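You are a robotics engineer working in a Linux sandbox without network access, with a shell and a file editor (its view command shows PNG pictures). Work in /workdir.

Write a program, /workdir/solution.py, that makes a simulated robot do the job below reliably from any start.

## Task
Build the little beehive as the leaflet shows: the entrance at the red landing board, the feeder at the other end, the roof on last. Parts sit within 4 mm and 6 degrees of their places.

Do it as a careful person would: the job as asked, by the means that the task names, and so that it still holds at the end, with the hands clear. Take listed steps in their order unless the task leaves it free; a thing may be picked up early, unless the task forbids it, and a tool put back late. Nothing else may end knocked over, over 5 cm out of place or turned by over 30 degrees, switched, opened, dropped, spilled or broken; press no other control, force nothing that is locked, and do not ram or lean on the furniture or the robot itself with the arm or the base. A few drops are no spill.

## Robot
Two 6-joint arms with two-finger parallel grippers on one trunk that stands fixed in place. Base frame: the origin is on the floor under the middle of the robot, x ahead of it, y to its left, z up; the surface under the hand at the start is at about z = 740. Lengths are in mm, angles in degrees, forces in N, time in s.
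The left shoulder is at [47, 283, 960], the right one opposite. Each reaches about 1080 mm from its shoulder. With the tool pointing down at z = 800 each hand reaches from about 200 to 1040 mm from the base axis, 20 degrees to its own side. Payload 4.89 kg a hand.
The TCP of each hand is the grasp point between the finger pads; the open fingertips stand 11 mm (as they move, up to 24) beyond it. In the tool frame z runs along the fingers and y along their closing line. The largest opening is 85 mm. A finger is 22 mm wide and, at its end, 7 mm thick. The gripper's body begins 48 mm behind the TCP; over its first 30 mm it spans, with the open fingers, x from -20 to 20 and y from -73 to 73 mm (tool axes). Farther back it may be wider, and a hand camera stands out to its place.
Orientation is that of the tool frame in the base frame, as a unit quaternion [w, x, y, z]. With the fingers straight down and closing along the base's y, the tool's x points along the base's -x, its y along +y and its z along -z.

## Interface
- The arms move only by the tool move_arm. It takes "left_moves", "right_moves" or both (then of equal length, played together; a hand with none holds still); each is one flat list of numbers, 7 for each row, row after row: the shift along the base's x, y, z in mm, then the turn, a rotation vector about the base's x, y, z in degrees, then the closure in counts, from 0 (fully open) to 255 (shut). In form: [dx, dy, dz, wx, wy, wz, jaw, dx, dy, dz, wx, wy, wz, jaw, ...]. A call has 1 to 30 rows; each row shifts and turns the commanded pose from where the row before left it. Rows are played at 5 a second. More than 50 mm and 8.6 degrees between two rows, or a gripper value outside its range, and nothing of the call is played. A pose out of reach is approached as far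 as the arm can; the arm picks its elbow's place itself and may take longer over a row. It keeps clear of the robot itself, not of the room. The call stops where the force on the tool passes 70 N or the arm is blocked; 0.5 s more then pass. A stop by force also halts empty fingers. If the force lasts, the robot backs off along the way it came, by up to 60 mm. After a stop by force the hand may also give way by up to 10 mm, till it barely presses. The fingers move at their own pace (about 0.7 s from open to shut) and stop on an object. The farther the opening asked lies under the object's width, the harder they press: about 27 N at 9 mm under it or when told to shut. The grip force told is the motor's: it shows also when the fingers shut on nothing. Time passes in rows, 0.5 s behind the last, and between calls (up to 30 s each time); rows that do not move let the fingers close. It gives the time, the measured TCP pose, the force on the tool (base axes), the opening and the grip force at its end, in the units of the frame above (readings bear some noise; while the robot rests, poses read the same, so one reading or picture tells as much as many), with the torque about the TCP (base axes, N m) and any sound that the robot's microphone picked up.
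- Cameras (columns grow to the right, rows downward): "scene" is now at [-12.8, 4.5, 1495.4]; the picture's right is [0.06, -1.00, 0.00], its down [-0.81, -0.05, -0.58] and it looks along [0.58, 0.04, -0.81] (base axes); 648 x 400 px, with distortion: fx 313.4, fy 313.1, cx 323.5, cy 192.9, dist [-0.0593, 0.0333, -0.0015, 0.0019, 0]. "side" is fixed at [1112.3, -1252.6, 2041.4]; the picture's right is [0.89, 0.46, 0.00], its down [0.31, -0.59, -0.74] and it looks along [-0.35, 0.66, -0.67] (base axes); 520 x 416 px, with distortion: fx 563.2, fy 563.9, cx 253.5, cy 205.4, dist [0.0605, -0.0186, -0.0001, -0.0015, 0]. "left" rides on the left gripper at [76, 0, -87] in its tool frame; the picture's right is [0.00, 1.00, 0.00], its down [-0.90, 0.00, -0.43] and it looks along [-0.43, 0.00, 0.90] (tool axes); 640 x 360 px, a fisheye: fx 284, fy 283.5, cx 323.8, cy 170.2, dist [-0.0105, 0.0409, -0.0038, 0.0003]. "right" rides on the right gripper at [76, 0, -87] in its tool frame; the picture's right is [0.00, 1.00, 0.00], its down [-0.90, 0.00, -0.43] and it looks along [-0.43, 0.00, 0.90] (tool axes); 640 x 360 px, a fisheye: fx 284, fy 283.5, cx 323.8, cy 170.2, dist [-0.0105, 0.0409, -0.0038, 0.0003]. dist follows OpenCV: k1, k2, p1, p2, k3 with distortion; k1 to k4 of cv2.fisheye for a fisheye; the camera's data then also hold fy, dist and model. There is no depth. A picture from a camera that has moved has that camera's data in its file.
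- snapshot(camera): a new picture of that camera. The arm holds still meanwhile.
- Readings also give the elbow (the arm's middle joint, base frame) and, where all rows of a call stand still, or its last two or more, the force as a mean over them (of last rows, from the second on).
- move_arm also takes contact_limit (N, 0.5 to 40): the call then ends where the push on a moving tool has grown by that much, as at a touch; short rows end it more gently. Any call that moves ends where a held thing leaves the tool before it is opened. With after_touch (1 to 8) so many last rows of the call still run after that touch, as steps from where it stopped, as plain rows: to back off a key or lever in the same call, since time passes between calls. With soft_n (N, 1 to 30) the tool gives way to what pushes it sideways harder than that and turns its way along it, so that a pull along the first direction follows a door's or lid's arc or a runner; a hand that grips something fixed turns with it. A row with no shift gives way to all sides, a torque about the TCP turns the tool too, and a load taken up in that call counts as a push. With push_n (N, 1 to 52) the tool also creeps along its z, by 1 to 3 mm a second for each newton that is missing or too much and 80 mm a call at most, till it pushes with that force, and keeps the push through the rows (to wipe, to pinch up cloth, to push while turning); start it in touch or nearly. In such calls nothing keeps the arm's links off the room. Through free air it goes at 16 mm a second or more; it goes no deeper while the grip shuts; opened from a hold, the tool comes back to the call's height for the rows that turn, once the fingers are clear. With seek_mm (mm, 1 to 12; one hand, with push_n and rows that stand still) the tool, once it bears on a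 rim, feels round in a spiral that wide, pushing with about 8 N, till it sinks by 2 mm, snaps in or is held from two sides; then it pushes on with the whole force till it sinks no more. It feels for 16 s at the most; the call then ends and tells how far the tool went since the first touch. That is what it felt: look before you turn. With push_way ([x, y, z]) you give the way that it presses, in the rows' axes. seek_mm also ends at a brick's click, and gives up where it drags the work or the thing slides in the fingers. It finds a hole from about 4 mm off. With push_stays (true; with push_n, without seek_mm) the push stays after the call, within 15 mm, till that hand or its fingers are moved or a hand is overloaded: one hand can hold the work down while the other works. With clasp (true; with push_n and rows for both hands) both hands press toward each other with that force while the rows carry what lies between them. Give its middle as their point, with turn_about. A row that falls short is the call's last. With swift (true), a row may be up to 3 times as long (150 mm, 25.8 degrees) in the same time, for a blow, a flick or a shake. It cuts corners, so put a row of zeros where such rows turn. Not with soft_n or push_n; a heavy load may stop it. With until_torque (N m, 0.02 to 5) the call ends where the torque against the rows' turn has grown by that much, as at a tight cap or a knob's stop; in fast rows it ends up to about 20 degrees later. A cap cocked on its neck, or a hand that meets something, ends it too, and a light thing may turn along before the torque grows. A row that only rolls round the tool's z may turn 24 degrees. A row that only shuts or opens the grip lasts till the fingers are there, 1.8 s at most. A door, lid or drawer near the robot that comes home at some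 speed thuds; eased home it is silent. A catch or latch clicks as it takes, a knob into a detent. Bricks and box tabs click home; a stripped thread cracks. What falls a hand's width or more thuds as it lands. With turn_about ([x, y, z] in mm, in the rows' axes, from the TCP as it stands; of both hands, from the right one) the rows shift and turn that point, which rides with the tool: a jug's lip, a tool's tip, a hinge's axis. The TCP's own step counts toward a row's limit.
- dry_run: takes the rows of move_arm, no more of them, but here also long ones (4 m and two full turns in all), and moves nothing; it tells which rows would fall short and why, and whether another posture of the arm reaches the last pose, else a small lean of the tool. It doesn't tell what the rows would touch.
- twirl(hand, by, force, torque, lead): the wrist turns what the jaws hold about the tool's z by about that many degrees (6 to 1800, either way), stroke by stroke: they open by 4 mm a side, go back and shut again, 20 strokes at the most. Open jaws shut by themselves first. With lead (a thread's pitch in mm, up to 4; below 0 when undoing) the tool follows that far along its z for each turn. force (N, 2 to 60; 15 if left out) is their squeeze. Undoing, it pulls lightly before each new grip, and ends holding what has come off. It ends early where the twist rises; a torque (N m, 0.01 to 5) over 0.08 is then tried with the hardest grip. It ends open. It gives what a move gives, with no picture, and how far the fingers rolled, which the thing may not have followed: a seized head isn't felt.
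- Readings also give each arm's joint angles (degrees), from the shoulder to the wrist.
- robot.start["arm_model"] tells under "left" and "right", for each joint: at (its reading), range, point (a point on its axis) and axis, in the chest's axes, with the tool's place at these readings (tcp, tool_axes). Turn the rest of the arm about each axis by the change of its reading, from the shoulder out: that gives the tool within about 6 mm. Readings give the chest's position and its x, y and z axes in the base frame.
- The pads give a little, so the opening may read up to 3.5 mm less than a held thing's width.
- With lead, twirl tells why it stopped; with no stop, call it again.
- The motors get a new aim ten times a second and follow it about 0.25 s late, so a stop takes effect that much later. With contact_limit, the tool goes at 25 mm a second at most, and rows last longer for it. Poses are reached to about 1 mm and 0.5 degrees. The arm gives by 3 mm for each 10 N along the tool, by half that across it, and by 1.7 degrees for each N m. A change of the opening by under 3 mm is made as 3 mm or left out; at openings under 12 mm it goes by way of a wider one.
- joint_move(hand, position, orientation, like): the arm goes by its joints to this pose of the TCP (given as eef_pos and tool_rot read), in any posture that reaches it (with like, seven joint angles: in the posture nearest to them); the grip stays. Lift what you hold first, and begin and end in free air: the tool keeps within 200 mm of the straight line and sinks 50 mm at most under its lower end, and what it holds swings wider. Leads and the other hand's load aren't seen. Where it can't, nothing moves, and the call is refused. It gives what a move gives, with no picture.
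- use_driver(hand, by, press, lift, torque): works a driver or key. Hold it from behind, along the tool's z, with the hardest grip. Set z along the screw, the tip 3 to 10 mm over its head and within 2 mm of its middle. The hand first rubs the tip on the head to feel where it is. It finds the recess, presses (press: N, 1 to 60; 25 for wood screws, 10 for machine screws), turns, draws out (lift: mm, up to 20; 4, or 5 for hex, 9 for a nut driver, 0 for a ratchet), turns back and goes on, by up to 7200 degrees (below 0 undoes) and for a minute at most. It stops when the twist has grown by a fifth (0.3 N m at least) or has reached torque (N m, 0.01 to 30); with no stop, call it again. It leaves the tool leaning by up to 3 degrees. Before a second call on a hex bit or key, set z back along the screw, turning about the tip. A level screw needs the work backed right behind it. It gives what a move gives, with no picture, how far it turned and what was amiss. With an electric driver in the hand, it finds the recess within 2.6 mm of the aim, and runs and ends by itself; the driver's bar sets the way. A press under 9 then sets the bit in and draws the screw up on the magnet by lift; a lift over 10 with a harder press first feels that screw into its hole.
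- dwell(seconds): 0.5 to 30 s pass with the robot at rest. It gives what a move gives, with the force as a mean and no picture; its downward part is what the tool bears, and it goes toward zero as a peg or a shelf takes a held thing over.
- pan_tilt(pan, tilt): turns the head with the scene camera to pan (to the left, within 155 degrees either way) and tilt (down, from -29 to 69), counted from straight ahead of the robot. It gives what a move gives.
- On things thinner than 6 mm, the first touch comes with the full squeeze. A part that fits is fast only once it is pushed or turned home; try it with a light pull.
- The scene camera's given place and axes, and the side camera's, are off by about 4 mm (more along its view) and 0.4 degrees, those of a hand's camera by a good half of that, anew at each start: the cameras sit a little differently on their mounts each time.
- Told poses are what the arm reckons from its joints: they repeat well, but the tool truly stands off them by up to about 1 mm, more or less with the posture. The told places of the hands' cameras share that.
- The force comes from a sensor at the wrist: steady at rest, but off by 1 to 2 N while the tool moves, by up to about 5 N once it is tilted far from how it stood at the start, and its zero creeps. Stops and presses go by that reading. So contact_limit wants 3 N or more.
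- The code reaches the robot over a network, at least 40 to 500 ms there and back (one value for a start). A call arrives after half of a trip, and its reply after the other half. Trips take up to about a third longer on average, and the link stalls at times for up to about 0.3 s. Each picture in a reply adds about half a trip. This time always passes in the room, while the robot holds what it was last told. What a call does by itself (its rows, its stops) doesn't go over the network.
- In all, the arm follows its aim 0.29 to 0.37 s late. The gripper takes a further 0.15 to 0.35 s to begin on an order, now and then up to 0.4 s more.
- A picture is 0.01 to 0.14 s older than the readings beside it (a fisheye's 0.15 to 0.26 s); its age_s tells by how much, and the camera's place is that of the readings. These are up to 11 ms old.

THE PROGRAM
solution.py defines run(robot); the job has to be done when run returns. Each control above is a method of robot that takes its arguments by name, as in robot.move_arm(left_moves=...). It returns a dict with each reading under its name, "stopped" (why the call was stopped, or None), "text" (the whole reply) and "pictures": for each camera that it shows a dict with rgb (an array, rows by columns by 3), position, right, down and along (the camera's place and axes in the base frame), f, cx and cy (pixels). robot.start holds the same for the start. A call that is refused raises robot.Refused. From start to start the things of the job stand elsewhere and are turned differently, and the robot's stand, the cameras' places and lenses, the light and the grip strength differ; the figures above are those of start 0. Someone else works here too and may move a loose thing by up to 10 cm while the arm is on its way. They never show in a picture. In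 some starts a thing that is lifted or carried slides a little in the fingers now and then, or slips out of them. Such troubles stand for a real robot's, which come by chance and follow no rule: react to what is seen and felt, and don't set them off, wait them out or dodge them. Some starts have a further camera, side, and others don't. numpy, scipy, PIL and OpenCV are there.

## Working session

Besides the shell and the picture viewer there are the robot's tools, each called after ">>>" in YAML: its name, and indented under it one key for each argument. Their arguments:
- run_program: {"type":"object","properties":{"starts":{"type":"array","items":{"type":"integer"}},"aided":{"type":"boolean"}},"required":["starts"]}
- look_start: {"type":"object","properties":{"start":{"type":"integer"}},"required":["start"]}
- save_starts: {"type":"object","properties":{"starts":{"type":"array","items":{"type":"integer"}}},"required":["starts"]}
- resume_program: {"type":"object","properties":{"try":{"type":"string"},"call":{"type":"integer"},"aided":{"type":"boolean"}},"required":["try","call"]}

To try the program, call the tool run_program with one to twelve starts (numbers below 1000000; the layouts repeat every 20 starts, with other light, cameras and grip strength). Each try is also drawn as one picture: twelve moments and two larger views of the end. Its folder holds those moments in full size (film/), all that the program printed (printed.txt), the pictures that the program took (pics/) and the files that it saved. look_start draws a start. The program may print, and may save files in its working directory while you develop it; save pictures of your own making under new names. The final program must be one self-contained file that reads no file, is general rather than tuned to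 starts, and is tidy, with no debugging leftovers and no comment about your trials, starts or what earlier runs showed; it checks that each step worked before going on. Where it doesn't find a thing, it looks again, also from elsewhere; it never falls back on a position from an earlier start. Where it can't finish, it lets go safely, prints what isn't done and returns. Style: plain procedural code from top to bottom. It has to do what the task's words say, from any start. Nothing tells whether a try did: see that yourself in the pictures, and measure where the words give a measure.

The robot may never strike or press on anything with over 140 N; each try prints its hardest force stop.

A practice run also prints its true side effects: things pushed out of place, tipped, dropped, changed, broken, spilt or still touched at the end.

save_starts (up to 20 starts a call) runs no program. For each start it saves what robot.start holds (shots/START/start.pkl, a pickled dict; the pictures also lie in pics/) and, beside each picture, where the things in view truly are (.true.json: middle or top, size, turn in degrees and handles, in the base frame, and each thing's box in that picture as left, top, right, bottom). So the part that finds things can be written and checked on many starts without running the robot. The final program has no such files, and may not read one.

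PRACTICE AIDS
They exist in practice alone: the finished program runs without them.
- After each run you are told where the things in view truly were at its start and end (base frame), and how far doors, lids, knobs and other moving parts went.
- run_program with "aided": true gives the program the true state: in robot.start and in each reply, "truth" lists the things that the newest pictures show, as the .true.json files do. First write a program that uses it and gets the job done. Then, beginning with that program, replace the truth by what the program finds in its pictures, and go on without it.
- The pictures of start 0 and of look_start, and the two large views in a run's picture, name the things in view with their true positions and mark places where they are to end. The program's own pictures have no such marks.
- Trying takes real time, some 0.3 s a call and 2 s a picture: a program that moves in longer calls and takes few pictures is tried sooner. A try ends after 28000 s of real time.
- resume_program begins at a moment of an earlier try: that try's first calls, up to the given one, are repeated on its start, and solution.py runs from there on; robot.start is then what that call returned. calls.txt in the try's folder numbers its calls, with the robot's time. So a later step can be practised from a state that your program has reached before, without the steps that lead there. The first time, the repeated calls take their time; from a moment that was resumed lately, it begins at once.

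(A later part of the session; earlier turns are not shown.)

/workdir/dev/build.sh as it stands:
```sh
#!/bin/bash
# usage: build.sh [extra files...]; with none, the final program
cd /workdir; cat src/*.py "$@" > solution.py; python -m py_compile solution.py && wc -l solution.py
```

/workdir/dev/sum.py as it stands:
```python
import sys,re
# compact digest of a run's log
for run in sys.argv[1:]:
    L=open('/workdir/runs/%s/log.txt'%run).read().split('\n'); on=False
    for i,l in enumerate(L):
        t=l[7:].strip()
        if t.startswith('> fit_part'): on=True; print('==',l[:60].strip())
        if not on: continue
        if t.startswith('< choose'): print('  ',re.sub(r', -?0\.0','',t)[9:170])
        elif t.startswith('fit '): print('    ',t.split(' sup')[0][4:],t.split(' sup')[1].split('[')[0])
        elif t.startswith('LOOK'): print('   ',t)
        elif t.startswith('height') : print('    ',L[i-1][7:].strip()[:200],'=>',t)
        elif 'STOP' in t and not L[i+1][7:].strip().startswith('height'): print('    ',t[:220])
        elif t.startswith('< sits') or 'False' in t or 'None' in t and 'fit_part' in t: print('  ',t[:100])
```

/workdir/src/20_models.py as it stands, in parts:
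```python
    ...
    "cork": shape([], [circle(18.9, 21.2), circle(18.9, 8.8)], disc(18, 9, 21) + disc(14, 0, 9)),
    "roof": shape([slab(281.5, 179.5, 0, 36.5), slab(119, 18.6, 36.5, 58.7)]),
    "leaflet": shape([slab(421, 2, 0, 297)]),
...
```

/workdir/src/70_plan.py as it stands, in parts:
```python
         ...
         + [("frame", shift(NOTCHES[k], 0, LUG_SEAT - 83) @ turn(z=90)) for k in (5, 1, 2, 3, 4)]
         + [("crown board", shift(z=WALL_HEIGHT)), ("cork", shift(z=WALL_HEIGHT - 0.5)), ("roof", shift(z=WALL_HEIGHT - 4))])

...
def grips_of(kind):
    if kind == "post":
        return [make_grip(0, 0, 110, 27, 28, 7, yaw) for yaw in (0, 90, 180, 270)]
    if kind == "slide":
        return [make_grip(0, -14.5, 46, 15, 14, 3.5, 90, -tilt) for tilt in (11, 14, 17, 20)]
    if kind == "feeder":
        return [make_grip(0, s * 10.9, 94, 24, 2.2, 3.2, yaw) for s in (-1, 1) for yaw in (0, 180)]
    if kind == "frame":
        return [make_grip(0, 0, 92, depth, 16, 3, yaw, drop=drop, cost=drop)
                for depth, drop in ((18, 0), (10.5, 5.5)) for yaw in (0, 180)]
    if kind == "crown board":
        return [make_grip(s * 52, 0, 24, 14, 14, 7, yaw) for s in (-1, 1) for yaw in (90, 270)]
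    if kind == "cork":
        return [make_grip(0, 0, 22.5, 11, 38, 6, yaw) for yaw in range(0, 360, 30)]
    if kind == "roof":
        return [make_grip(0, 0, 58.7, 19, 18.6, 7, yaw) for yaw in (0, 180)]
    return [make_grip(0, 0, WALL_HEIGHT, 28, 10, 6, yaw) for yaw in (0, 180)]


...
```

```bash
cd /workdir; python dev/sum.py 009_start5 | awk '/^==/{c++} c>=12'
```

```text
== 661.2  > fit_part (frame, [-54.0, 0.0, 17.5, 0.0, 0.0, 90.0
   (right, frame[601.4, -370.1, 752.6, -0.2, -0.1]m0.67, grip[-0.0, 105.9, 180.0, 180.0], [-54.0, 17.5, 90.0])
    LOOK 67 right
     frame  d [0.64, 0.7, 0.23, -0.0, -0.02, -0.05]  0.79 n 64 
    LOOK 68 right
     frame right d [-0.32, 0.27, 0.13, 0.02, 0.11, 0.1]  0.77 n 45 
     floor  d [-0.24, -0.52, -0.16, -0.0, 0.0, 0.01]  0.60 n 1116 
    LOOK 69 right
     frame right d [0.32, 0.03, -0.13, 0.0, 0.16, -0.01]  0.76 n 45 
     floor  d [-0.06, 0.56, -0.13, -0.0, 0.0, -0.05]  0.57 n 1019 
     . 258 r 10 cl10 [535.6, 64.3, 892.2] err [-0.0, 2.2, 0.3] [0.1, -0.0, 0.1] F [-0.1, -0.2, -0.8] [0.03, -0.01, 0.03] w 16.0 40.0 => height 5.05
    LOOK 70 right
     floor  d [-0.22, -0.34, 0.02, -0.0, -0.0, 0.04]  0.57 n 1311 
     frame  d [0.56, 0.52, 0.34, -0.19, 0.34, -0.07]  0.83 n 71 
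   < sits True frame[535.1, 64.6, 781.3, -0.2, 0.4, -0.2]m0.83
== 703.6  > fit_part (frame, [-18.0, 0.0, 17.5, 0.0, 0.0, 90.0
   (right, frame[601.4, -333.5, 752.9, -0.1]m0.68, grip[-0.0, 98.4, 180.0, 180.0], [-18.0, 17.5, 90.0])
    LOOK 71 right
     frame  d [0.51, 0.28, 0.07, -0.0, 0.0, -0.11]  0.82 n 64 
    LOOK 72 right
     frame right d [-0.33, 0.26, 0.08, 0.04, -0.05, 0.17]  0.80 n 36 
     floor  d [0.13, -0.1, -0.05, -0.0, -0.0, -0.05]  0.60 n 1342 
    LOOK 73 right
     frame right d [-0.05, 0.05, -0.03, 0.01, 0.01, -0.06]  0.79 n 36 
     floor  d [0.03, 0.66, 0.14, -0.0, -0.0, -0.01]  0.53 n 1044 
     . 275 r 16 cl10 [535.8, 27.8, 879.6] err [1.5, 3.2, 4.2] [-0.3, -0.2, 0.0] F [-0.8, -1.4, 6.2] [0.02, 0.1, 0.04] w 15.6 40.0 => height -0.13
    LOOK 74 right
     floor  d [-0.42, -0.55, 0.04, 0.0, -0.01, 0.07]  0.54 n 1119 
     frame  d [0.43, -0.2, 0.15, 0.04, 0.45, -0.01]  0.81 n 71 
   < sits True frame[534.8, 28.3, 781.3, 0.0, 0.5, -0.2]m0.81
== 747.4  > fit_part (frame, [18.0, 0.0, 17.5, 0.0, 0.0, 90.0]
   (right, frame[601.3, -297.7, 752.8, 0.1, 179.9]m0.66, grip[0.0, 98.4, 180.0], [18.0, 17.5, -90.0])
    LOOK 75 right
     frame  d [-0.68, -0.44, 0.2, 0.0, 0.01, -0.07]  0.79 n 64 
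    LOOK 76 right
     frame right d [-0.56, 0.23, 0.15, 0.03, -0.11, 0.05]  0.79 n 36 
     floor  d [0.49, -0.02, -0.03, 0.0, -0.0, -0.08]  0.61 n 1315 
    LOOK 77 right
     frame right d [-0.0, 0.03, -0.1, 0.0, -0.0, 0.01]  0.79 n 36 
     floor  d [-0.27, 0.37, 0.17, -0.0, -0.0, 0.05]  0.53 n 1099 
     . 292 r 15 cl10 [535.3, -7.9, 879.4] err [1.4, 2.3, 3.1] [-0.1, 0.1, 0.2] F [-0.8, -0.9, 3.5] [0.01, -0.18, -0.02] w 15.6 41.0 => height -0.23
    LOOK 78 right
     floor  d [0.22, -0.18, -0.05, -0.0, -0.0, -0.03]  0.53 n 1259 
     frame  d [-0.26, -0.12, -0.06, 0.05, -0.34, 0.21]  0.81 n 71 
   < sits True frame[534.7, -7.9, 781.2, 0.1, -0.4, 180.0]m0.81
== 790.7  > fit_part (frame, [54.0, 0.0, 17.5, 0.0, 0.0, 90.0]
   (right, frame[601.4, -261.2, 753.0, 179.9]m0.61, grip[0.0, 98.4, 180.0], [54.0, 17.5, -90.0])
    LOOK 79 right
     frame  d [-0.48, -0.15, 0.02, 0.0, -0.01, -0.1]  0.81 n 64 
    LOOK 80 right
     frame right d [-0.4, 0.25, -0.01, 0.03, 0.02, 0.12]  0.82 n 36 
     floor  d [-0.17, -0.11, 0.01, 0.0, -0.0, -0.02]  0.61 n 1337 
    LOOK 81 right
     frame right d [-0.21, 0.05, 0.03, 0.01, -0.08, -0.05]  0.79 n 36 
     floor  d [-0.29, 0.38, 0.05, -0.0, -0.0, 0.1]  0.53 n 1173 
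     . 309 r 15 cl10 [535.5, -43.4, 879.8] err [1.4, 2.7, 3.5] [0.1, 0.3, 0.2] F [-1.1, -1.0, 3.0] [0.0, 0.15, 0.05] w 15.6 41.0 => height -0.32
    LOOK 82 right
     floor  d [0.35, -0.3, -0.1, -0.0, -0.0, -0.07]  0.55 n 1402 
     frame  d [0.55, -0.53, 0.69, 0.2, 0.08, 0.1]  0.82 n 70 
   < sits True frame[534.1, -43.5, 781.9, 0.2, 0.0, 179.9]m0.82
== 832.5  > fit_part (crown board, [0.0, 0.0, 110.0, 0.0, 0.0,
   (right, crown board[405.5, -321.6, 738.8, -0.1, -94.8]m0.65, grip[52.0, 34.4, -180.0, -90.0], [0.0, 110.0])
    LOOK 83 right
     crown board  d [-0.55, 1.19, 0.5, -0.02, 0.07, 0.05]  0.65 n 347 
    LOOK 84 right
     crown board right d [0.17, 0.38, -0.3, -0.01, -0.01, -0.03]  0.67 n 247 
     floor  d [0.0, 0.0, 0.0, -0.0, -0.0, 0.0]  0.00 n 1 
    LOOK 85 right
     crown board right d [-0.01, 0.04, -0.03, 0.04, -0.02, -0.0]  0.67 n 247 
     floor  d [0.0, 0.0, 0.0, -0.0, -0.0, 0.0]  0.00 n 1 
     . 326 r 15 cl10 [535.5, -42.6, 907.4] err [2.2, 2.0, 3.6] [-0.0, -0.1, -0.2] F [-1.4, -0.6, 2.5] [-0.11, -0.08, 0.02] w 13.9 41.0 => height -0.23
    LOOK 86 right
     floor  d [0.0, 0.0, 0.0, -0.0, -0.0, 0.0]  0.00 n 1 
     crown board  d [0.3, 0.23, -0.4, -0.12, 0.07, -0.12]  0.65 n 349 
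   < sits True crown board[535.0, 9.9, 873.3, -0.1, 0.0, -90.3]m0.65
== 872.9  > fit_part (cork, [0.0, 0.0, 109.5, 0.0, 0.0, 0.0])
   (right, cork[393.4, -141.6, 739.0, -0.1, 0.1, 150.0]m0.61, grip[0.0, 34.4, 180.0], [0.0, 109.5, -90.0])
    LOOK 87 right
     cork  d [-0.82, -0.65, -0.1, 0.0, -0.0, 0.0]  0.65 n 65 
    LOOK 88 right
     cork right d [-0.3, 0.21, 0.16, -0.01, -0.05, 0.0]  0.48 n 57 
     floor  d [0.35, 0.31, -0.08, -0.0, 0.0, -0.14]  0.68 n 299 
    LOOK 89 right
     cork right d [-0.16, 0.07, 0.41, -0.03, 0.19, -0.0]  0.44 n 56 
     floor  d [-0.16, 0.06, -0.08, 0.0, 0.0, 0.01]  0.68 n 266 
     . 343 r 16 cl10 [535.1, 9.8, 907.8] err [1.8, 2.7, 3.8] [-0.2, 0.1, 0.1] F [-0.4, 0.0, 6.0] [-0.19, 0.15, 0.01] w 37.7 40.0 => height -0.44
    LOOK 90 right
     floor  d [0.05, -0.14, -0.07, -0.0, 0.0, -0.01]  0.65 n 322 
     cork  d [-0.28, 0.09, -1.73, 0.08, -0.37, 0.0]  0.50 n 45 
   < sits True cork[535.3, 9.8, 871.2, 0.1, -0.4, 179.7]m0.50
== 912.1  > fit_part (roof, [0.0, 0.0, 106.0, 0.0, 0.0, 0.0])
   (left, roof[406.4, 353.6, 739.4, 0.2, -0.1, -87.4]m0.58, grip[-0.0, 64.0, 180.0, 180.0], [0.0, 106.0, 180.0])
    LOOK 91 left
    LOOK 92 left
     floor  d [0.35, -0.43, -0.38, 0.0, -0.0, 0.07]  0.50 n 706 
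    LOOK 93 left
     roof  d [-0.54, 0.21, -0.18, 0.01, -0.07, -0.06]  0.59 n 139 
    LOOK 94 left
     roof left d [-0.97, -0.04, 0.08, -0.07, 0.19, 0.0]  0.46 n 81 
     floor  d [-0.0, 0.0, 0.0, -0.0, -0.0, -0.0]  0.00 n 1 
    LOOK 95 left
     roof left d [-0.01, -0.05, 0.12, -0.09, 0.07, -0.03]  0.44 n 81 
     floor  d [-0.0, 0.0, 0.0, -0.0, -0.0, -0.0]  0.00 n 1 
     . 366 l 21 cl10 [534.2, 9.4, 931.6] err [3.1, -1.9, -2.5] [-0.6, -0.1, 0.3] F [0.0, 0.3, -2.8] [-0.16, -0.08, 0.06] w 20.1 40.0 => height -1.83
    LOOK 96 left
     floor  d [-0.0, 0.0, 0.0, -0.0, -0.0, -0.0]  0.00 n 1 
     roof  d [0.39, 0.49, -1.65, -0.22, -0.08, -0.04]  0.58 n 141 
   < sits True roof[534.2, 10.0, 867.4, -0.2, -0.0, 89.7]m0.58
```

```bash
cd /workdir; sed -i 's/("roof", shift(z=WALL_HEIGHT - 4))/("roof", shift(z=WALL_HEIGHT - 6.5))/; s/make_grip(0, 0, 58.7, 19, 18.6, 7, yaw)/make_grip(0, 0, 58.7, 19, 20, 7, yaw)/' src/70_plan.py; sed -i 's/slab(119, 18.6, 36.5, 58.7)/slab(120, 20, 36.5, 58.5)/' src/20_models.py; dev/build.sh dev/tail.py; awk '/> fit_part/{c++} c==5' runs/009_start5/log.txt | grep '\. [0-9]' | cut -c1-200; du -sh runs/009_start5; df -h /workdir | tail -1
```

```text
1235 solution.py
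 314.4    . 116 l 18  [654.3, 317.0, 897.3] err [3.0, -0.4, -0.8] [-0.3, 0.1, -0.1] F [-0.6, 0.3, 0.6] [-0.04, -0.07, 0.02] w 84.7 0.0 
 318.1    . 118 l 4  [654.3, 317.0, 897.4] err [3.0, -0.4, -0.7] [-0.3, 0.1, -0.1] F [-0.4, 0.2, 0.4] [-0.02, -0.03, 0.01] w 22.8 0.0 
 319.7    . 119 l 3  [650.7, 316.9, 885.3] err [2.1, -0.8, -0.6] [0.0, 0.1, 0.1] F [-0.4, 0.4, 0.3] [-0.06, -0.06, 0.01] w 22.8 0.0 
 323.2    . 120 l 13 cl6 [652.0, 317.3, 853.3] err [2.0, -0.9, -0.4] [-0.2, -0.1, 0.3] F [-0.2, 0.2, 0.4] [-0.01, -0.02, 0.02] w 22.8 0.0 
 325.4    . 121 l 4  [651.8, 317.3, 853.4] err [1.8, -0.9, -0.3] [-0.3, -0.0, 0.0] F [-1.3, 0.2, 0.7] [-0.02, 0.06, 0.05] w 9.9 41.0 
 327.7    . 122 l 6  [652.4, 317.1, 878.1] err [2.4, -1.1, -0.6] [-0.2, -0.1, -0.2] F [-0.2, 0.1, -1.4] [0.0, -0.02, -0.01] w 9.9 41.0 
 332.4    . 123 l 18  [470.4, 8.0, 1010.3] err [2.4, -1.5, -0.6] [-0.0, 0.0, -0.1] F [-0.4, 0.6, -1.3] [-0.07, -0.03, 0.0] w 9.9 40.0 
 335.5    . 125 l 7 cl8 [467.9, 10.1, 991.6] err [2.3, -1.4, -0.8] [-0.4, 0.0, -0.0] F [-0.4, 0.5, -0.7] [-0.07, -0.06, 0.02] w 9.9 41.0 
 338.2    . 127 l 6 cl8 [468.3, 10.1, 984.4] err [3.0, -1.1, -0.3] [-0.0, 0.1, -0.1] F [-0.2, 0.3, -0.6] [-0.05, -0.03, 0.02] w 9.9 41.0 
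 345.2    . 128 l 30 cl10 [467.6, 9.8, 878.2] err [2.9, -1.2, -1.4] [-0.2, 0.3, -0.1] F [-0.4, -0.9, -0.5] [-0.05, -0.05, 0.02] w 9.9 41.0 
 347.9    . 129 l 8 cl10 [467.8, 10.5, 869.3] err [3.1, -0.5, 2.2] [-0.7, 0.3, -0.1] F [-1.2, 1.9, 7.5] [-0.31, 0.07, -0.01] w 9.9 41.0 
 350.9    . 130 l 4  [467.8, 10.6, 869.3] err [3.1, -0.4, 2.2] [-0.7, 0.3, -0.1] F [-0.1, 0.2, 0.3] [-0.02, -0.02, 0.01] w 13.9 0.0 
 353.3    . 131 l 7  [467.1, 9.6, 910.5] err [2.6, -0.8, -1.6] [-0.2, -0.2, -0.1] F [-0.5, 0.2, -0.4] [-0.02, -0.08, 0.0] w 14.3 0.0 
 356.0    . 132 l 4  [467.1, 9.6, 910.4] err [2.6, -0.8, -1.7] [-0.2, -0.2, -0.1] F [-0.2, 0.1, -0.4] [-0.01, -0.03, 0.0] w 85.3 0.0 
83M	runs/009_start5
/dev/vda        252G  1.9G   80G   3% /
```

>>> run_program:
  starts: [3,4,6,7]
  aided: true

```text
start 3: the program ran to its end; ended at 819 s after 348 calls; force stops 0; side effects: none; picture: runs/010_start3/film.png
truly, at the start (base frame, mm): grooved post middle [270.0, 130.0, 810.0], turned -90.0 degrees; grooved post middle [270.0, 72.0, 810.0], turned -90.0 degrees; grooved post middle [270.0, 14.0, 810.0], turned -90.0 degrees; grooved post middle [270.0, -44.0, 810.0], turned -90.0 degrees; notched side wall middle [552.0, 318.0, 803.0], turned -90.0 degrees; notched side wall middle [510.0, 318.0, 803.0], turned -90.0 degrees; plain end wall middle [468.0, 388.0, 803.0], turned -90.0 degrees; entrance wall middle [463.0, 248.0, 803.0], turned -90.0 degrees; entrance slide middle [270.0, -86.0, 781.0], turned 0.0 degrees; syrup feeder middle [502.0, -225.0, 799.0], turned -90.0 degrees; comb frame middle [502.0, -261.0, 800.0], turned -90.0 degrees; comb frame middle [502.0, -297.0, 800.0], turned -90.0 degrees; comb frame middle [502.0, -333.0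, 800.0], turned -90.0 degrees; comb frame middle [502.0, -369.0, 800.0], turned -90.0 degrees; comb frame middle [502.0, -405.0, 800.0], turned -90.0 degrees; crown board middle [295.0, -348.0, 752.0], turned -93.0 degrees
truly, at the end (base frame, mm): grooved post middle [502.0, -108.0, 815.0], turned -90.0 degrees; grooved post middle [502.0, 128.0, 816.0], turned 0.0 degrees; grooved post middle [368.0, 128.0, 815.0], turned 89.0 degrees; grooved post middle [368.0, -108.0, 815.0], turned 178.0 degrees; notched side wall middle [368.0, 10.0, 819.0], turned -90.0 degrees; notched side wall middle [502.0, 11.0, 819.0], turned 90.0 degrees; plain end wall middle [435.0, 128.0, 819.0], turned 0.0 degrees; entrance wall middle [435.0, -113.0, 819.0], turned 0.0 degrees; entrance slide middle [435.0, -125.0, 787.0], turned 0.0 degrees; syrup feeder middle [435.0, 101.0, 827.0], turned 90.0 degrees; comb frame middle [435.0, 28.0, 828.0], turned -90.0 degrees; comb frame middle [436.0, -44.0, 828.0], turned -90.0 degrees; comb frame middle [437.0, -7.0, 828.0], turned -89.0 degrees; comb frame middle [437.0, 65.0, 828.0], turned -90.0 degrees; comb frame middle [435.0, -80.0, 828.0], turned -90.0 degrees; crown board middle [295.0, -348.0, 752.0], turned -93.0 degrees
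Not done: crown board

start 4: the program ran to its end; ended at 952 s after 383 calls; force stops 0; side effects: none; picture: runs/010_start4/film.png
truly, at the start (base frame, mm): grooved post middle [470.0, 130.0, 810.0], turned -90.0 degrees; grooved post middle [470.0, 72.0, 810.0], turned -90.0 degrees; grooved post middle [470.0, 14.0, 810.0], turned -90.0 degrees; grooved post middle [470.0, -44.0, 810.0], turned -90.0 degrees; notched side wall middle [752.0, 318.0, 803.0], turned -90.0 degrees; notched side wall middle [710.0, 318.0, 803.0], turned -90.0 degrees; plain end wall middle [668.0, 388.0, 803.0], turned -90.0 degrees; entrance wall middle [663.0, 248.0, 803.0], turned -90.0 degrees; entrance slide middle [470.0, -86.0, 781.0], turned 0.0 degrees; syrup feeder middle [702.0, -225.0, 799.0], turned -90.0 degrees; comb frame middle [702.0, -261.0, 800.0], turned -90.0 degrees; comb frame middle [702.0, -297.0, 800.0], turned -90.0 degrees; comb frame middle [702.0, -333.0, 800.0], turned -90.0 degrees; comb frame middle [702.0, -369.0, 800.0], turned -90.0 degrees; comb frame middle [702.0, -405.0, 800.0], turned -90.0 degrees; crown board middle [507.0, -315.0, 752.0], turned -95.0 degrees
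truly, at the end (base frame, mm): grooved post middle [702.0, -108.0, 815.0], turned -90.0 degrees; grooved post middle [702.0, 128.0, 815.0], turned 0.0 degrees; grooved post middle [568.0, 128.0, 815.0], turned 90.0 degrees; grooved post middle [568.0, -108.0, 815.0], turned 178.0 degrees; notched side wall middle [568.0, 10.0, 819.0], turned -90.0 degrees; notched side wall middle [701.0, 11.0, 819.0], turned 90.0 degrees; plain end wall middle [634.0, 128.0, 819.0], turned 0.0 degrees; entrance wall middle [635.0, -113.0, 819.0], turned 0.0 degrees; entrance slide middle [635.0, -125.0, 787.0], turned 0.0 degrees; syrup feeder middle [636.0, 100.0, 827.0], turned 91.0 degrees; comb frame middle [635.0, -43.0, 828.0], turned -90.0 degrees; comb frame middle [635.0, -7.0, 828.0], turned -90.0 degrees; comb frame middle [635.0, 28.0, 828.0], turned -90.0 degrees; comb frame middle [635.0, 64.0, 828.0], turned -90.0 degrees; comb frame middle [634.0, -80.0, 828.0], turned -90.0 degrees; crown board middle [634.0, 10.0, 886.0], turned -90.0 degrees

start 6: the program ran to its end; ended at 951 s after 371 calls; force stops 0; side effects: none; picture: runs/010_start6/film.png
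truly, at the start (base frame, mm): grooved post middle [320.0, 130.0, 810.0], turned -90.0 degrees; grooved post middle [320.0, 72.0, 810.0], turned -90.0 degrees; grooved post middle [320.0, 14.0, 810.0], turned -90.0 degrees; grooved post middle [320.0, -44.0, 810.0], turned -90.0 degrees; notched side wall middle [602.0, 318.0, 803.0], turned -90.0 degrees; notched side wall middle [560.0, 318.0, 803.0], turned -90.0 degrees; plain end wall middle [518.0, 388.0, 803.0], turned -90.0 degrees; entrance wall middle [513.0, 248.0, 803.0], turned -90.0 degrees; entrance slide middle [320.0, -86.0, 781.0], turned 0.0 degrees; syrup feeder middle [552.0, -225.0, 799.0], turned -90.0 degrees; comb frame middle [552.0, -261.0, 800.0], turned -90.0 degrees; comb frame middle [552.0, -297.0, 800.0], turned -90.0 degrees; comb frame middle [552.0, -333.0, 800.0], turned -90.0 degrees; comb frame middle [552.0, -369.0, 800.0], turned -90.0 degrees; comb frame middle [552.0, -405.0, 800.0], turned -90.0 degrees; crown board middle [355.0, -329.0, 752.0], turned -84.0 degrees
truly, at the end (base frame, mm): grooved post middle [552.0, -108.0, 815.0], turned -90.0 degrees; grooved post middle [552.0, 128.0, 816.0], turned 1.0 degrees; grooved post middle [419.0, 128.0, 815.0], turned 90.0 degrees; grooved post middle [418.0, -108.0, 815.0], turned 178.0 degrees; notched side wall middle [419.0, 10.0, 819.0], turned -90.0 degrees; notched side wall middle [552.0, 10.0, 819.0], turned -90.0 degrees; plain end wall middle [486.0, 127.0, 819.0], turned 0.0 degrees; entrance wall middle [485.0, -114.0, 819.0], turned 0.0 degrees; entrance slide middle [485.0, -126.0, 787.0], turned 0.0 degrees; comb frame middle [486.0, 28.0, 828.0], turned -90.0 degrees; comb frame middle [485.0,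 -44.0, 828.0], turned -90.0 degrees; comb frame middle [486.0, -8.0, 828.0], turned -90.0 degrees; comb frame middle [486.0, 63.0, 828.0], turned -90.0 degrees; comb frame middle [485.0, -81.0, 828.0], turned -90.0 degrees; crown board middle [486.0, 9.0, 886.0], turned -90.0 degrees; cork bung middle [486.0, 9.0, 885.0], turned -124.0 degrees

start 7: the program ran to its end; ended at 844 s after 353 calls; force stops 0; side effects: none; picture: runs/010_start7/film.png
truly, at the start (base frame, mm): grooved post middle [320.0, 30.0, 810.0], turned -90.0 degrees; grooved post middle [320.0, -28.0, 810.0], turned -90.0 degrees; grooved post middle [320.0, -86.0, 810.0], turned -90.0 degrees; grooved post middle [320.0, -144.0, 810.0], turned -90.0 degrees; notched side wall middle [602.0, 218.0, 803.0], turned -90.0 degrees; notched side wall middle [560.0, 218.0, 803.0], turned -90.0 degrees; plain end wall middle [518.0, 288.0, 803.0], turned -90.0 degrees; entrance wall middle [513.0, 148.0, 803.0], turned -90.0 degrees; entrance slide middle [320.0, -186.0, 781.0], turned 0.0 degrees; syrup feeder middle [552.0, -325.0, 799.0], turned -90.0 degrees; comb frame middle [552.0, -361.0, 800.0], turned -90.0 degrees; comb frame middle [552.0, -397.0, 800.0], turned -90.0 degrees; comb frame middle [552.0, -433.0, 800.0], turned -90.0 degrees; comb frame middle [552.0, -469.0, 800.0], turned -90.0 degrees; comb frame middle [552.0, -505.0, 800.0], turned -90.0 degrees; crown board middle [346.0, -427.0, 752.0], turned -87.0 degrees
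truly, at the end (base frame, mm): grooved post middle [552.0, -208.0, 815.0], turned -91.0 degrees; grooved post middle [552.0, 28.0, 815.0], turned 0.0 degrees; grooved post middle [419.0, 28.0, 815.0], turned 90.0 degrees; grooved post middle [418.0, -208.0, 816.0], turned 178.0 degrees; notched side wall middle [419.0, -90.0, 819.0], turned 90.0 degrees; notched side wall middle [553.0, -89.0, 819.0], turned -90.0 degrees; plain end wall middle [486.0, 28.0, 819.0], turned 0.0 degrees; entrance wall middle [486.0, -214.0, 819.0], turned 0.0 degrees; entrance slide middle [486.0, -225.0, 787.0], turned 0.0 degrees; syrup feeder middle [486.0, 0.0, 827.0], turned 90.0 degrees; comb frame middle [486.0, -72.0, 828.0], turned -90.0 degrees; comb frame middle [485.0, -144.0, 828.0], turned -90.0 degrees; comb frame middle [486.0, -108.0, 828.0], turned -90.0 degrees; comb frame middle [486.0, -36.0, 828.0], turned -90.0 degrees; comb frame middle [486.0, -180.0, 828.0], turned -90.0 degrees; crown board middle [486.0, -90.0, 886.0], turned -90.0 degrees
Not done: cork
```

```bash
cd /workdir; tail -qn1 runs/010_*/log.txt; for s in 3 7; do echo "#### $s"; tac runs/010_start$s/log.txt | awk '{print} /> fit_part/{exit}' | tac | cut -c1-210; done; for s in 3 4 6 7; do echo "## $s"; grep -E "STOP|False" runs/010_start$s/log.txt | cut -c1-260;  grep -E " height" runs/010_start$s/log.txt | awk '{printf "%s ", $3}'; echo; done
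```

```text
 818.7  END real 703 cpu 42
 951.7  END real 827 cpu 44
 950.5  END real 811 cpu 45
 844.0  END real 752 cpu 42
#### 3
 746.3  > fit_part (crown board, [0.0, 0.0, 110.0, 0.0, 0.0, 0.0])
 746.3   > choose 
 746.3   < choose (left, crown board[295.0, -348.4, 738.7, -0.0, -0.1, 86.8]m0.61, grip[52.0, 0.0, 34.4, 180.0, 0.0, 90.0], [0.0, 0.0, 110.0, 0.0, 0.0, 180.0])
 746.3   > take_over (left)
 746.3    > park (right)
 751.1     . 315 r 17  [325.6, -390.1, 1073.7] err [-0.4, -0.3, -0.7] [0.2, -0.1, 0.0] F [1.0, 0.4, -0.9] [-0.07, 0.15, 0.0] w 85.2 0.0 
 751.1    < park None
 756.3    . 316 l 22  [435.5, 10.3, 973.5] err [-0.5, 0.1, 0.1] [0.3, -0.3, -0.4] F [-1.2, 0.6, -0.6] [-0.08, -0.2, -0.03] w 85.2 0.0 
 756.3    LOOK 83 left
 762.9    . 318 l 28  [435.5, 10.3, 973.4] err [-0.5, 0.1, 0.0] [-0.5, 0.3, -0.2] F [-0.7, 0.4, -0.2] [-0.04, -0.1, -0.01] w 85.2 0.0 
 762.9    LOOK 84 left
 762.9    fit floor  d [-0.62, -0.69, -0.76, -0.0, -0.0, 0.15] sup 0.52 n 2402 [435.3, 10.8, 763.6, -0.1, -0.1, -89.8]
 762.9   < take_over None
 762.9   > take (left, crown board[295.0, -348.4, 738.7, -0.0, -0.1, 86.8]m0.61, grip[52.0, 0.0, 34.4, 180.0, 0.0, 90.0])
 766.8    . 320 l 22  [302.5, -285.6, 973.0] err [4.6, 11.0, 154.9] [-1.2, -0.3, -3.0] F [-0.4, 4.1, -0.1] [-0.55, -0.09, 0.05] w 85.2 0.0 
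 766.8    LOOK 85 left
 766.8    fit crown board  d [-0.72, -1.37, 0.23, 0.02, 0.09, 0.46] sup 0.67 n 428 [296.3, -349.2, 738.9, -0.0, 0.0, 87.2]
 769.4    . 322 l 4  [302.0, -285.5, 973.0] err [4.1, 11.1, 154.9] [-1.3, -0.0, -3.2] F [-0.3, 3.4, -0.5] [-0.45, -0.03, 0.05] w 27.6 0.0 
 770.3    . 323 l 9  [302.1, -286.0, 969.8] err [7.4, 22.3, 333.4] [-2.6, -0.3, -7.0] F [-0.6, 4.5, 0.8] [-0.68, -0.12, 0.02] w 27.6 0.0 
 771.4    . 324 l 30 cl6 [302.1, -286.0, 969.8] err [9.3, 28.9, 447.3] [-3.4, -0.5, -9.2] F [-0.8, 4.5, 0.8] [-0.67, -0.15, 0.02] w 27.6 0.0 
 772.4    . 325 l 24 cl6 [302.1, -286.0, 969.8] err [10.7, 33.6, 530.0] [-3.9, -0.6, -10.8] F [-0.6, 4.5, 0.7] [-0.67, -0.13, 0.01] w 27.6 0.0 
 774.3    . 326 l 4  [302.0, -285.6, 969.8] err [10.6, 34.0, 530.0] [-3.8, -0.7, -10.4] F [-1.2, 4.0, 1.3] [-0.61, -0.22, 0.04] w 0.0 19.0 
 776.3    . 327 l 4  [302.0, -285.8, 970.2] err [10.6, 33.8, 530.4] [-3.8, -0.7, -10.7] F [-1.0, 5.2, 0.4] [-0.77, -0.18, 0.07] w 28.0 0.0 
 780.8    . 328 l 28  [307.5, -271.0, 1226.5] err [8.7, 26.2, 408.2] [-1.9, -0.6, -8.5] F [-1.2, 0.9, -1.3] [-0.11, -0.19, -0.02] w 28.0 0.0 
 780.8   < take False crown board[296.3, -349.2, 738.9, -0.0, 0.0, 87.2]m0.67
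 780.8   > choose 
 780.8   < choose (left, crown board[296.3, -349.2, 738.9, -0.0, 0.0, 87.2]m0.67, grip[52.0, 0.0, 34.4, 180.0, 0.0, 90.0], [0.0, 0.0, 110.0, 0.0, 0.0, 180.0])
 780.8   > take_over (left)
 780.8   < take_over None
 780.8   > take (left, crown board[296.3, -349.2, 738.9, -0.0, 0.0, 87.2]m0.67, grip[52.0, 0.0, 34.4, 180.0, 0.0, 90.0])
 783.2    . 329 l 3  [308.3, -270.2, 1225.6] err [9.5, 27.0, 407.3] [-1.9, -0.4, -8.5] F [0.9, 4.2, -3.0] [-0.23, -0.07, 0.01] w 84.8 0.0 
 783.2    LOOK 86 left
 783.2    fit crown board  d [-0.27, 1.7, 0.05, -0.0, 0.01, -0.3] sup 0.62 n 428 [294.6, -349.4, 738.9, -0.0, 0.0, 86.9]
 785.6    . 331 l 4  [307.2, -271.5, 1226.5] err [8.4, 25.7, 408.2] [-2.0, -0.4, -8.6] F [-0.3, 1.4, -0.1] [-0.2, -0.07, 0.0] w 28.0 0.0 
 787.9    . 332 l 15  [301.5, -286.4, 965.4] err [12.5, 36.8, 582.3] [-3.4, -1.0, -11.8] F [-1.3, 3.0, 1.0] [-0.47, -0.22, 0.01] w 28.0 0.0 
 789.1    . 333 l 30 cl6 [301.4, -286.2, 964.6] err [14.9, 43.5, 695.1] [-4.0, -1.4, -13.7] F [-1.5, 2.6, 1.6] [-0.41, -0.24, 0.02] w 28.0 0.0 
 790.0    . 334 l 23 cl6 [301.4, -286.2, 964.6] err [16.6, 48.0, 773.6] [-4.7, -1.6, -15.0] F [-1.6, 2.7, 1.6] [-0.44, -0.25, 0.02] w 28.0 0.0 
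 792.1    . 335 l 4  [301.3, -286.2, 964.9] err [16.5, 48.0, 773.9] [-4.7, -1.4, -15.0] F [-1.8, 3.0, 0.8] [-0.46, -0.3, -0.01] w 0.0 19.0 
 794.2    . 336 l 4  [302.1, -286.1, 964.9] err [17.3, 48.1, 773.9] [-4.7, -1.9, -15.0] F [-2.4, 2.9, 0.1] [-0.43, -0.38, 0.0] w 28.0 0.0 
 798.8    . 337 l 30  [307.5, -270.2, 1227.6] err [14.0, 38.7, 605.2] [-3.0, -1.0, -11.9] F [-0.5, 0.6, -0.7] [-0.09, -0.09, -0.01] w 28.0 0.0 
 799.7    . 338 l 14  [307.6, -270.3, 1228.7] err [10.2, 27.1, 410.4] [-1.9, -0.7, -8.2] F [-0.5, 0.3, -0.2] [-0.05, -0.09, -0.01] w 28.0 0.0 
 799.7   < take False crown board[294.6, -349.4, 738.9, -0.0, 0.0, 86.9]m0.62
 799.7   > choose 
 799.7   < choose (left, crown board[294.6, -349.4, 738.9, -0.0, 0.0, 86.9]m0.62, grip[52.0, 0.0, 34.4, 180.0, 0.0, 90.0], [0.0, 0.0, 110.0, 0.0, 0.0, 180.0])
 799.7   > take_over (left)
 799.7   < take_over None
 799.7   > take (left, crown board[294.6, -349.4, 738.9, -0.0, 0.0, 86.9]m0.62, grip[52.0, 0.0, 34.4, 180.0, 0.0, 90.0])
 801.7    . 339 l 3  [308.0, -269.8, 1228.0] err [10.6, 27.6, 409.7] [-2.0, -0.6, -8.1] F [1.2, 3.8, -2.3] [-0.23, -0.07, 0.04] w 84.8 0.0 
 801.7    LOOK 87 left
 801.7    fit crown board  d [0.1, -0.06, 0.04, 0.0, 0.0, -0.01] sup 0.63 n 428 [294.7, -349.3, 739.0, -0.0, 0.0, 86.9]
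 804.3    . 341 l 4  [306.8, -270.3, 1228.3] err [9.4, 27.1, 410.0] [-2.3, -0.6, -8.1] F [-1.0, 0.6, -0.3] [-0.08, -0.16, -0.02] w 28.0 0.0 
 806.6    . 342 l 15  [301.7, -286.6, 964.2] err [13.7, 37.9, 582.9] [-3.7, -1.2, -11.4] F [-1.6, 2.8, 1.3] [-0.43, -0.27, 0.0] w 28.0 0.0 
 807.8    . 343 l 30 cl6 [301.5, -286.6, 963.3] err [16.0, 44.4, 697.1] [-4.6, -1.5, -13.5] F [-1.7, 3.6, 0.7] [-0.54, -0.25, 0.03] w 28.0 0.0 
 808.7    . 344 l 22 cl6 [301.6, -286.6, 963.3] err [17.8, 48.6, 772.8] [-5.2, -1.7, -14.8] F [-1.4, 3.7, 0.3] [-0.56, -0.22, 0.02] w 28.0 0.0 
 810.9    . 345 l 4  [301.6, -286.5, 963.0] err [17.8, 48.7, 772.5] [-5.0, -1.7, -14.8] F [-1.3, 4.6, 0.8] [-0.7, -0.22, 0.01] w 0.0 19.0 
 813.0    . 346 l 4  [301.5, -286.5, 963.3] err [17.7, 48.7, 772.8] [-5.2, -1.6, -14.8] F [-2.3, 3.3, 0.5] [-0.51, -0.35, -0.02] w 28.0 0.0 
 817.8    . 347 l 30  [306.6, -271.0, 1227.3] err [13.4, 38.2, 605.1] [-3.5, -1.4, -12.0] F [-0.8, 0.3, -0.8] [-0.05, -0.13, -0.01] w 28.0 0.0 
 818.7    . 348 l 14  [306.6, -271.2, 1227.2] err [9.2, 26.1, 408.9] [-2.4, -1.1, -8.4] F [-0.8, 0.7, -0.3] [-0.12, -0.12, -0.01] w 28.0 0.0 
 818.7   < take False crown board[294.7, -349.3, 739.0, -0.0, 0.0, 86.9]m0.63
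 818.7  < fit_part False
 818.7  END real 703 cpu 42
#### 7
 816.5  > fit_part (cork, [0.0, 0.0, 109.5, 0.0, 0.0, 0.0])
 816.5   > choose 
 816.5   < choose (right, cork[345.1, -253.3, 738.1, -0.1, -0.1, 60.0]m0.58, grip[-0.0, 0.0, 34.4, 180.0, 0.0, 180.0], [0.0, 0.0, 109.5, 0.0, 0.0, 90.0])
 816.5   > take_over (right)
 816.5   < take_over None
 816.5   > take (right, cork[345.1, -253.3, 738.1, -0.1, -0.1, 60.0]m0.58, grip[-0.0, 0.0, 34.4, 180.0, 0.0, 180.0])
 821.6    . 342 r 18  [345.3, -252.2, 817.4] err [0.3, 1.1, -0.1] [-0.1, -0.2, 0.1] F [-0.5, -0.2, 0.5] [0.04, -0.1, 0.01] w 85.2 0.0 
 821.6    LOOK 89 right
 821.6    fit cork  d [0.41, 0.91, -0.02, 0.0, -0.01, 0.0] sup 0.62 n 62 [344.5, -252.5, 738.1, -0.1, -0.1, 60.0]
 824.0    . 344 r 4  [345.4, -252.2, 817.4] err [0.4, 1.1, -0.1] [-0.1, -0.2, 0.1] F [-0.7, -0.3, 0.5] [0.06, -0.12, -0.01] w 50.4 0.0 
 825.4    . 345 r 3  [343.8, -251.9, 787.0] err [-0.2, 1.8, -0.6] [-0.3, -0.4, 0.2] F [-0.7, -0.2, 0.7] [0.07, -0.14, 0.01] w 50.4 0.0 
 827.8    . 346 r 8 cl6 [344.8, -253.0, 772.5] err [0.1, 1.3, -0.6] [0.2, -0.2, 0.3] F [-0.7, 0.1, 0.7] [0.01, -0.11, 0.02] w 50.4 0.0 
 830.1    . 347 r 4  [344.8, -253.0, 772.5] err [0.1, 1.3, -0.6] [0.2, -0.2, 0.3] F [-0.6, 0.4, 0.8] [-0.04, -0.09, 0.02] w 0.0 28.0 
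 832.3    . 348 r 4  [344.8, -253.0, 772.5] err [0.1, 1.3, -0.6] [0.2, -0.2, 0.3] F [-0.7, 0.3, 0.9] [-0.02, -0.1, 0.02] w 49.6 0.0 
 834.1    . 349 r 5  [344.6, -250.8, 816.8] err [0.2, 1.7, -0.7] [-0.2, -0.3, 0.1] F [-0.8, -0.3, 0.0] [0.06, -0.16, -0.01] w 49.6 0.0 
 834.1   < take False cork[344.5, -252.5, 738.1, -0.1, -0.1, 60.0]m0.62
 834.1   > choose 
 834.1   < choose (right, cork[344.5, -252.5, 738.1, -0.1, -0.1, 60.0]m0.62, grip[0.0, 0.0, 34.4, 180.0, 0.0, 90.0], [0.0, 0.0, 109.5, 0.0, 0.0, 180.0])
 834.1   > take_over (right)
 834.1   < take_over None
 834.1   > take (right, cork[344.5, -252.5, 738.1, -0.1, -0.1, 60.0]m0.62, grip[0.0, 0.0, 34.4, 180.0, 0.0, 90.0])
 840.2    . 350 r 25  [344.7, -251.7, 816.8] err [0.3, 0.8, -0.7] [0.0, -0.0, 0.2] F [-0.5, -0.4, 0.6] [0.07, -0.09, 0.01] w 85.2 0.0 
 840.2    LOOK 90 right
 840.2    fit cork  d [-0.04, 0.11, -0.0, -0.0, 0.0, -0.0] sup 0.00 n 64 [344.4, -252.4, 738.1, -0.1, -0.1, 60.0]
 840.2   < take False cork[344.4, -252.4, 738.1, -0.1, -0.1, 60.0]m0.00
 840.2   > choose 
 840.2   < choose (right, cork[344.4, -252.4, 738.1, -0.1, -0.1, 60.0]m0.00, grip[0.0, 0.0, 34.4, 180.0, 0.0, 90.0], [0.0, 0.0, 109.5, 0.0, 0.0, 180.0])
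 840.2   > take_over (right)
 840.2   < take_over None
 840.2   > take (right, cork[344.4, -252.4, 738.1, -0.1, -0.1, 60.0]m0.00, grip[0.0, 0.0, 34.4, 180.0, 0.0, 90.0])
 844.0    . 352 r 12  [344.1, -250.6, 817.4] err [-0.2, 1.9, -0.1] [0.0, -0.0, 0.2] F [-0.6, -0.1, 0.8] [0.03, -0.11, 0.0] w 85.2 0.0 
 844.0    LOOK 91 right
 844.0    fit cork  d [0.11, 0.03, -0.0, -0.0, 0.0, -0.0] sup 0.00 n 64 [344.5, -252.3, 738.1, -0.1, -0.1, 60.0]
 844.0   < take False cork[344.5, -252.3, 738.1, -0.1, -0.1, 60.0]m0.00
 844.0  < fit_part False
 844.0  END real 752 cpu 42
## 3
 406.3    . 166 l 8 cl10 [436.0, 128.0, 868.4] err [3.8, -4.5, -0.4] [-0.2, 0.0, -0.2] F [-0.4, 0.2, 0.5] [-0.02, -0.03, 0.0] w 10.0 23.0 STOP stopped in row 8 (left hand): the force on the tool changed by as much as was asked; the commanded pose now lies on t
 447.7    . 184 l 7 cl10 [436.1, -109.0, 870.0] err [0.5, -0.6, 3.2] [0.2, 0.3, 0.3] F [-0.8, 1.0, 0.3] [-0.09, -0.11, 0.0] w 10.0 24.0 STOP stopped in row 7 (left hand): the force on the tool changed by as much as was asked; the commanded pose now lies on the
 664.4    . 276 r 15 cl10 [436.3, 28.2, 879.7] err [0.3, 1.4, 2.8] [-0.0, 0.3, -0.0] F [-0.1, 0.8, 0.0] [-0.12, -0.04, 0.0] w 15.6 24.0 STOP stopped in row 15 (right hand): the force on the tool changed by as much as was asked; the commanded pose now lies on t
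 702.4    . 293 r 16 cl10 [438.4, -7.5, 879.9] err [0.4, -1.1, 2.7] [-0.2, -0.1, 0.2] F [-0.1, 0.1, -0.2] [-0.03, -0.06, 0.0] w 15.6 25.0 STOP stopped in row 16 (right hand): the force on the tool changed by as much as was asked; the commanded pose now lies on
 780.8   < take False crown board[296.3, -349.2, 738.9, -0.0, 0.0, 87.2]m0.67
 799.7   < take False crown board[294.6, -349.4, 738.9, -0.0, 0.0, 86.9]m0.62
 818.7   < take False crown board[294.7, -349.3, 739.0, -0.0, 0.0, 86.9]m0.63
 818.7  < fit_part False
-1.42 -0.72 -1.02 -0.92 -1.15 -1.42 -0.95 0.94 0.69 0.17 5.29 4.72 0.96 0.39 -0.26 
## 4
 244.2    . 94 l 19 cl10 [568.3, 128.1, 886.6] err [2.5, -1.2, 16.4] [0.2, 0.2, 0.4] F [0.5, 0.9, 0.6] [-0.12, -0.02, -0.01] w 28.1 29.0 STOP stopped in row 12 (left hand): the force on the tool changed by as much as was asked; the commanded pose now lies on t
 253.0    . 99 l 19 cl10 [568.3, 127.1, 886.8] err [-0.4, -0.7, 17.8] [-0.2, -0.2, -0.1] F [0.7, 0.7, 0.6] [-0.1, 0.04, -0.01] w 28.1 29.0 STOP stopped in row 11 (left hand): the force on the tool changed by as much as was asked; the commanded pose now lies on
-1.11 -0.74 14.72 14.72 14.73 14.73 -1.15 -0.47 -0.82 -1.19 -0.67 0.97 0.37 -0.52 5.49 5.09 0.53 0.35 0.85 -0.32 -0.73 0.58 
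## 6
 758.3    . 292 r 15 cl10 [486.6, -8.3, 880.0] err [0.5, 1.1, 4.4] [-0.0, -0.3, -0.4] F [0.2, -1.2, 0.2] [0.16, -0.04, -0.02] w 15.6 27.0 STOP stopped in row 15 (right hand): the force on the tool changed by as much as was asked; the commanded pose now lies on
-1.06 -0.83 -0.95 -0.94 -1.53 -1.14 -1.08 0.12 0.32 -0.35 6.33 4.75 0.87 0.91 0.99 -0.21 -0.68 0.12 
## 7
 236.3    . 94 l 18 cl10 [420.0, 26.9, 883.9] err [1.7, -1.2, 14.6] [0.4, -0.2, 0.4] F [0.0, 0.6, -0.1] [0.02, 0.07, 0.0] w 28.1 35.0 STOP stopped in row 11 (left hand): the force on the tool changed by as much as was asked; the commanded pose now lies on the 
 834.1   < take False cork[344.5, -252.5, 738.1, -0.1, -0.1, 60.0]m0.62
 840.2   < take False cork[344.4, -252.4, 738.1, -0.1, -0.1, 60.0]m0.00
 844.0   < take False cork[344.5, -252.3, 738.1, -0.1, -0.1, 60.0]m0.00
 844.0  < fit_part False
-0.20 -0.38 12.37 12.37 -1.27 -0.54 -1.16 -1.25 -1.17 0.41 -0.00 -0.93 7.66 7.66 5.78 5.10 0.31 0.06 -0.15 -0.75 
```

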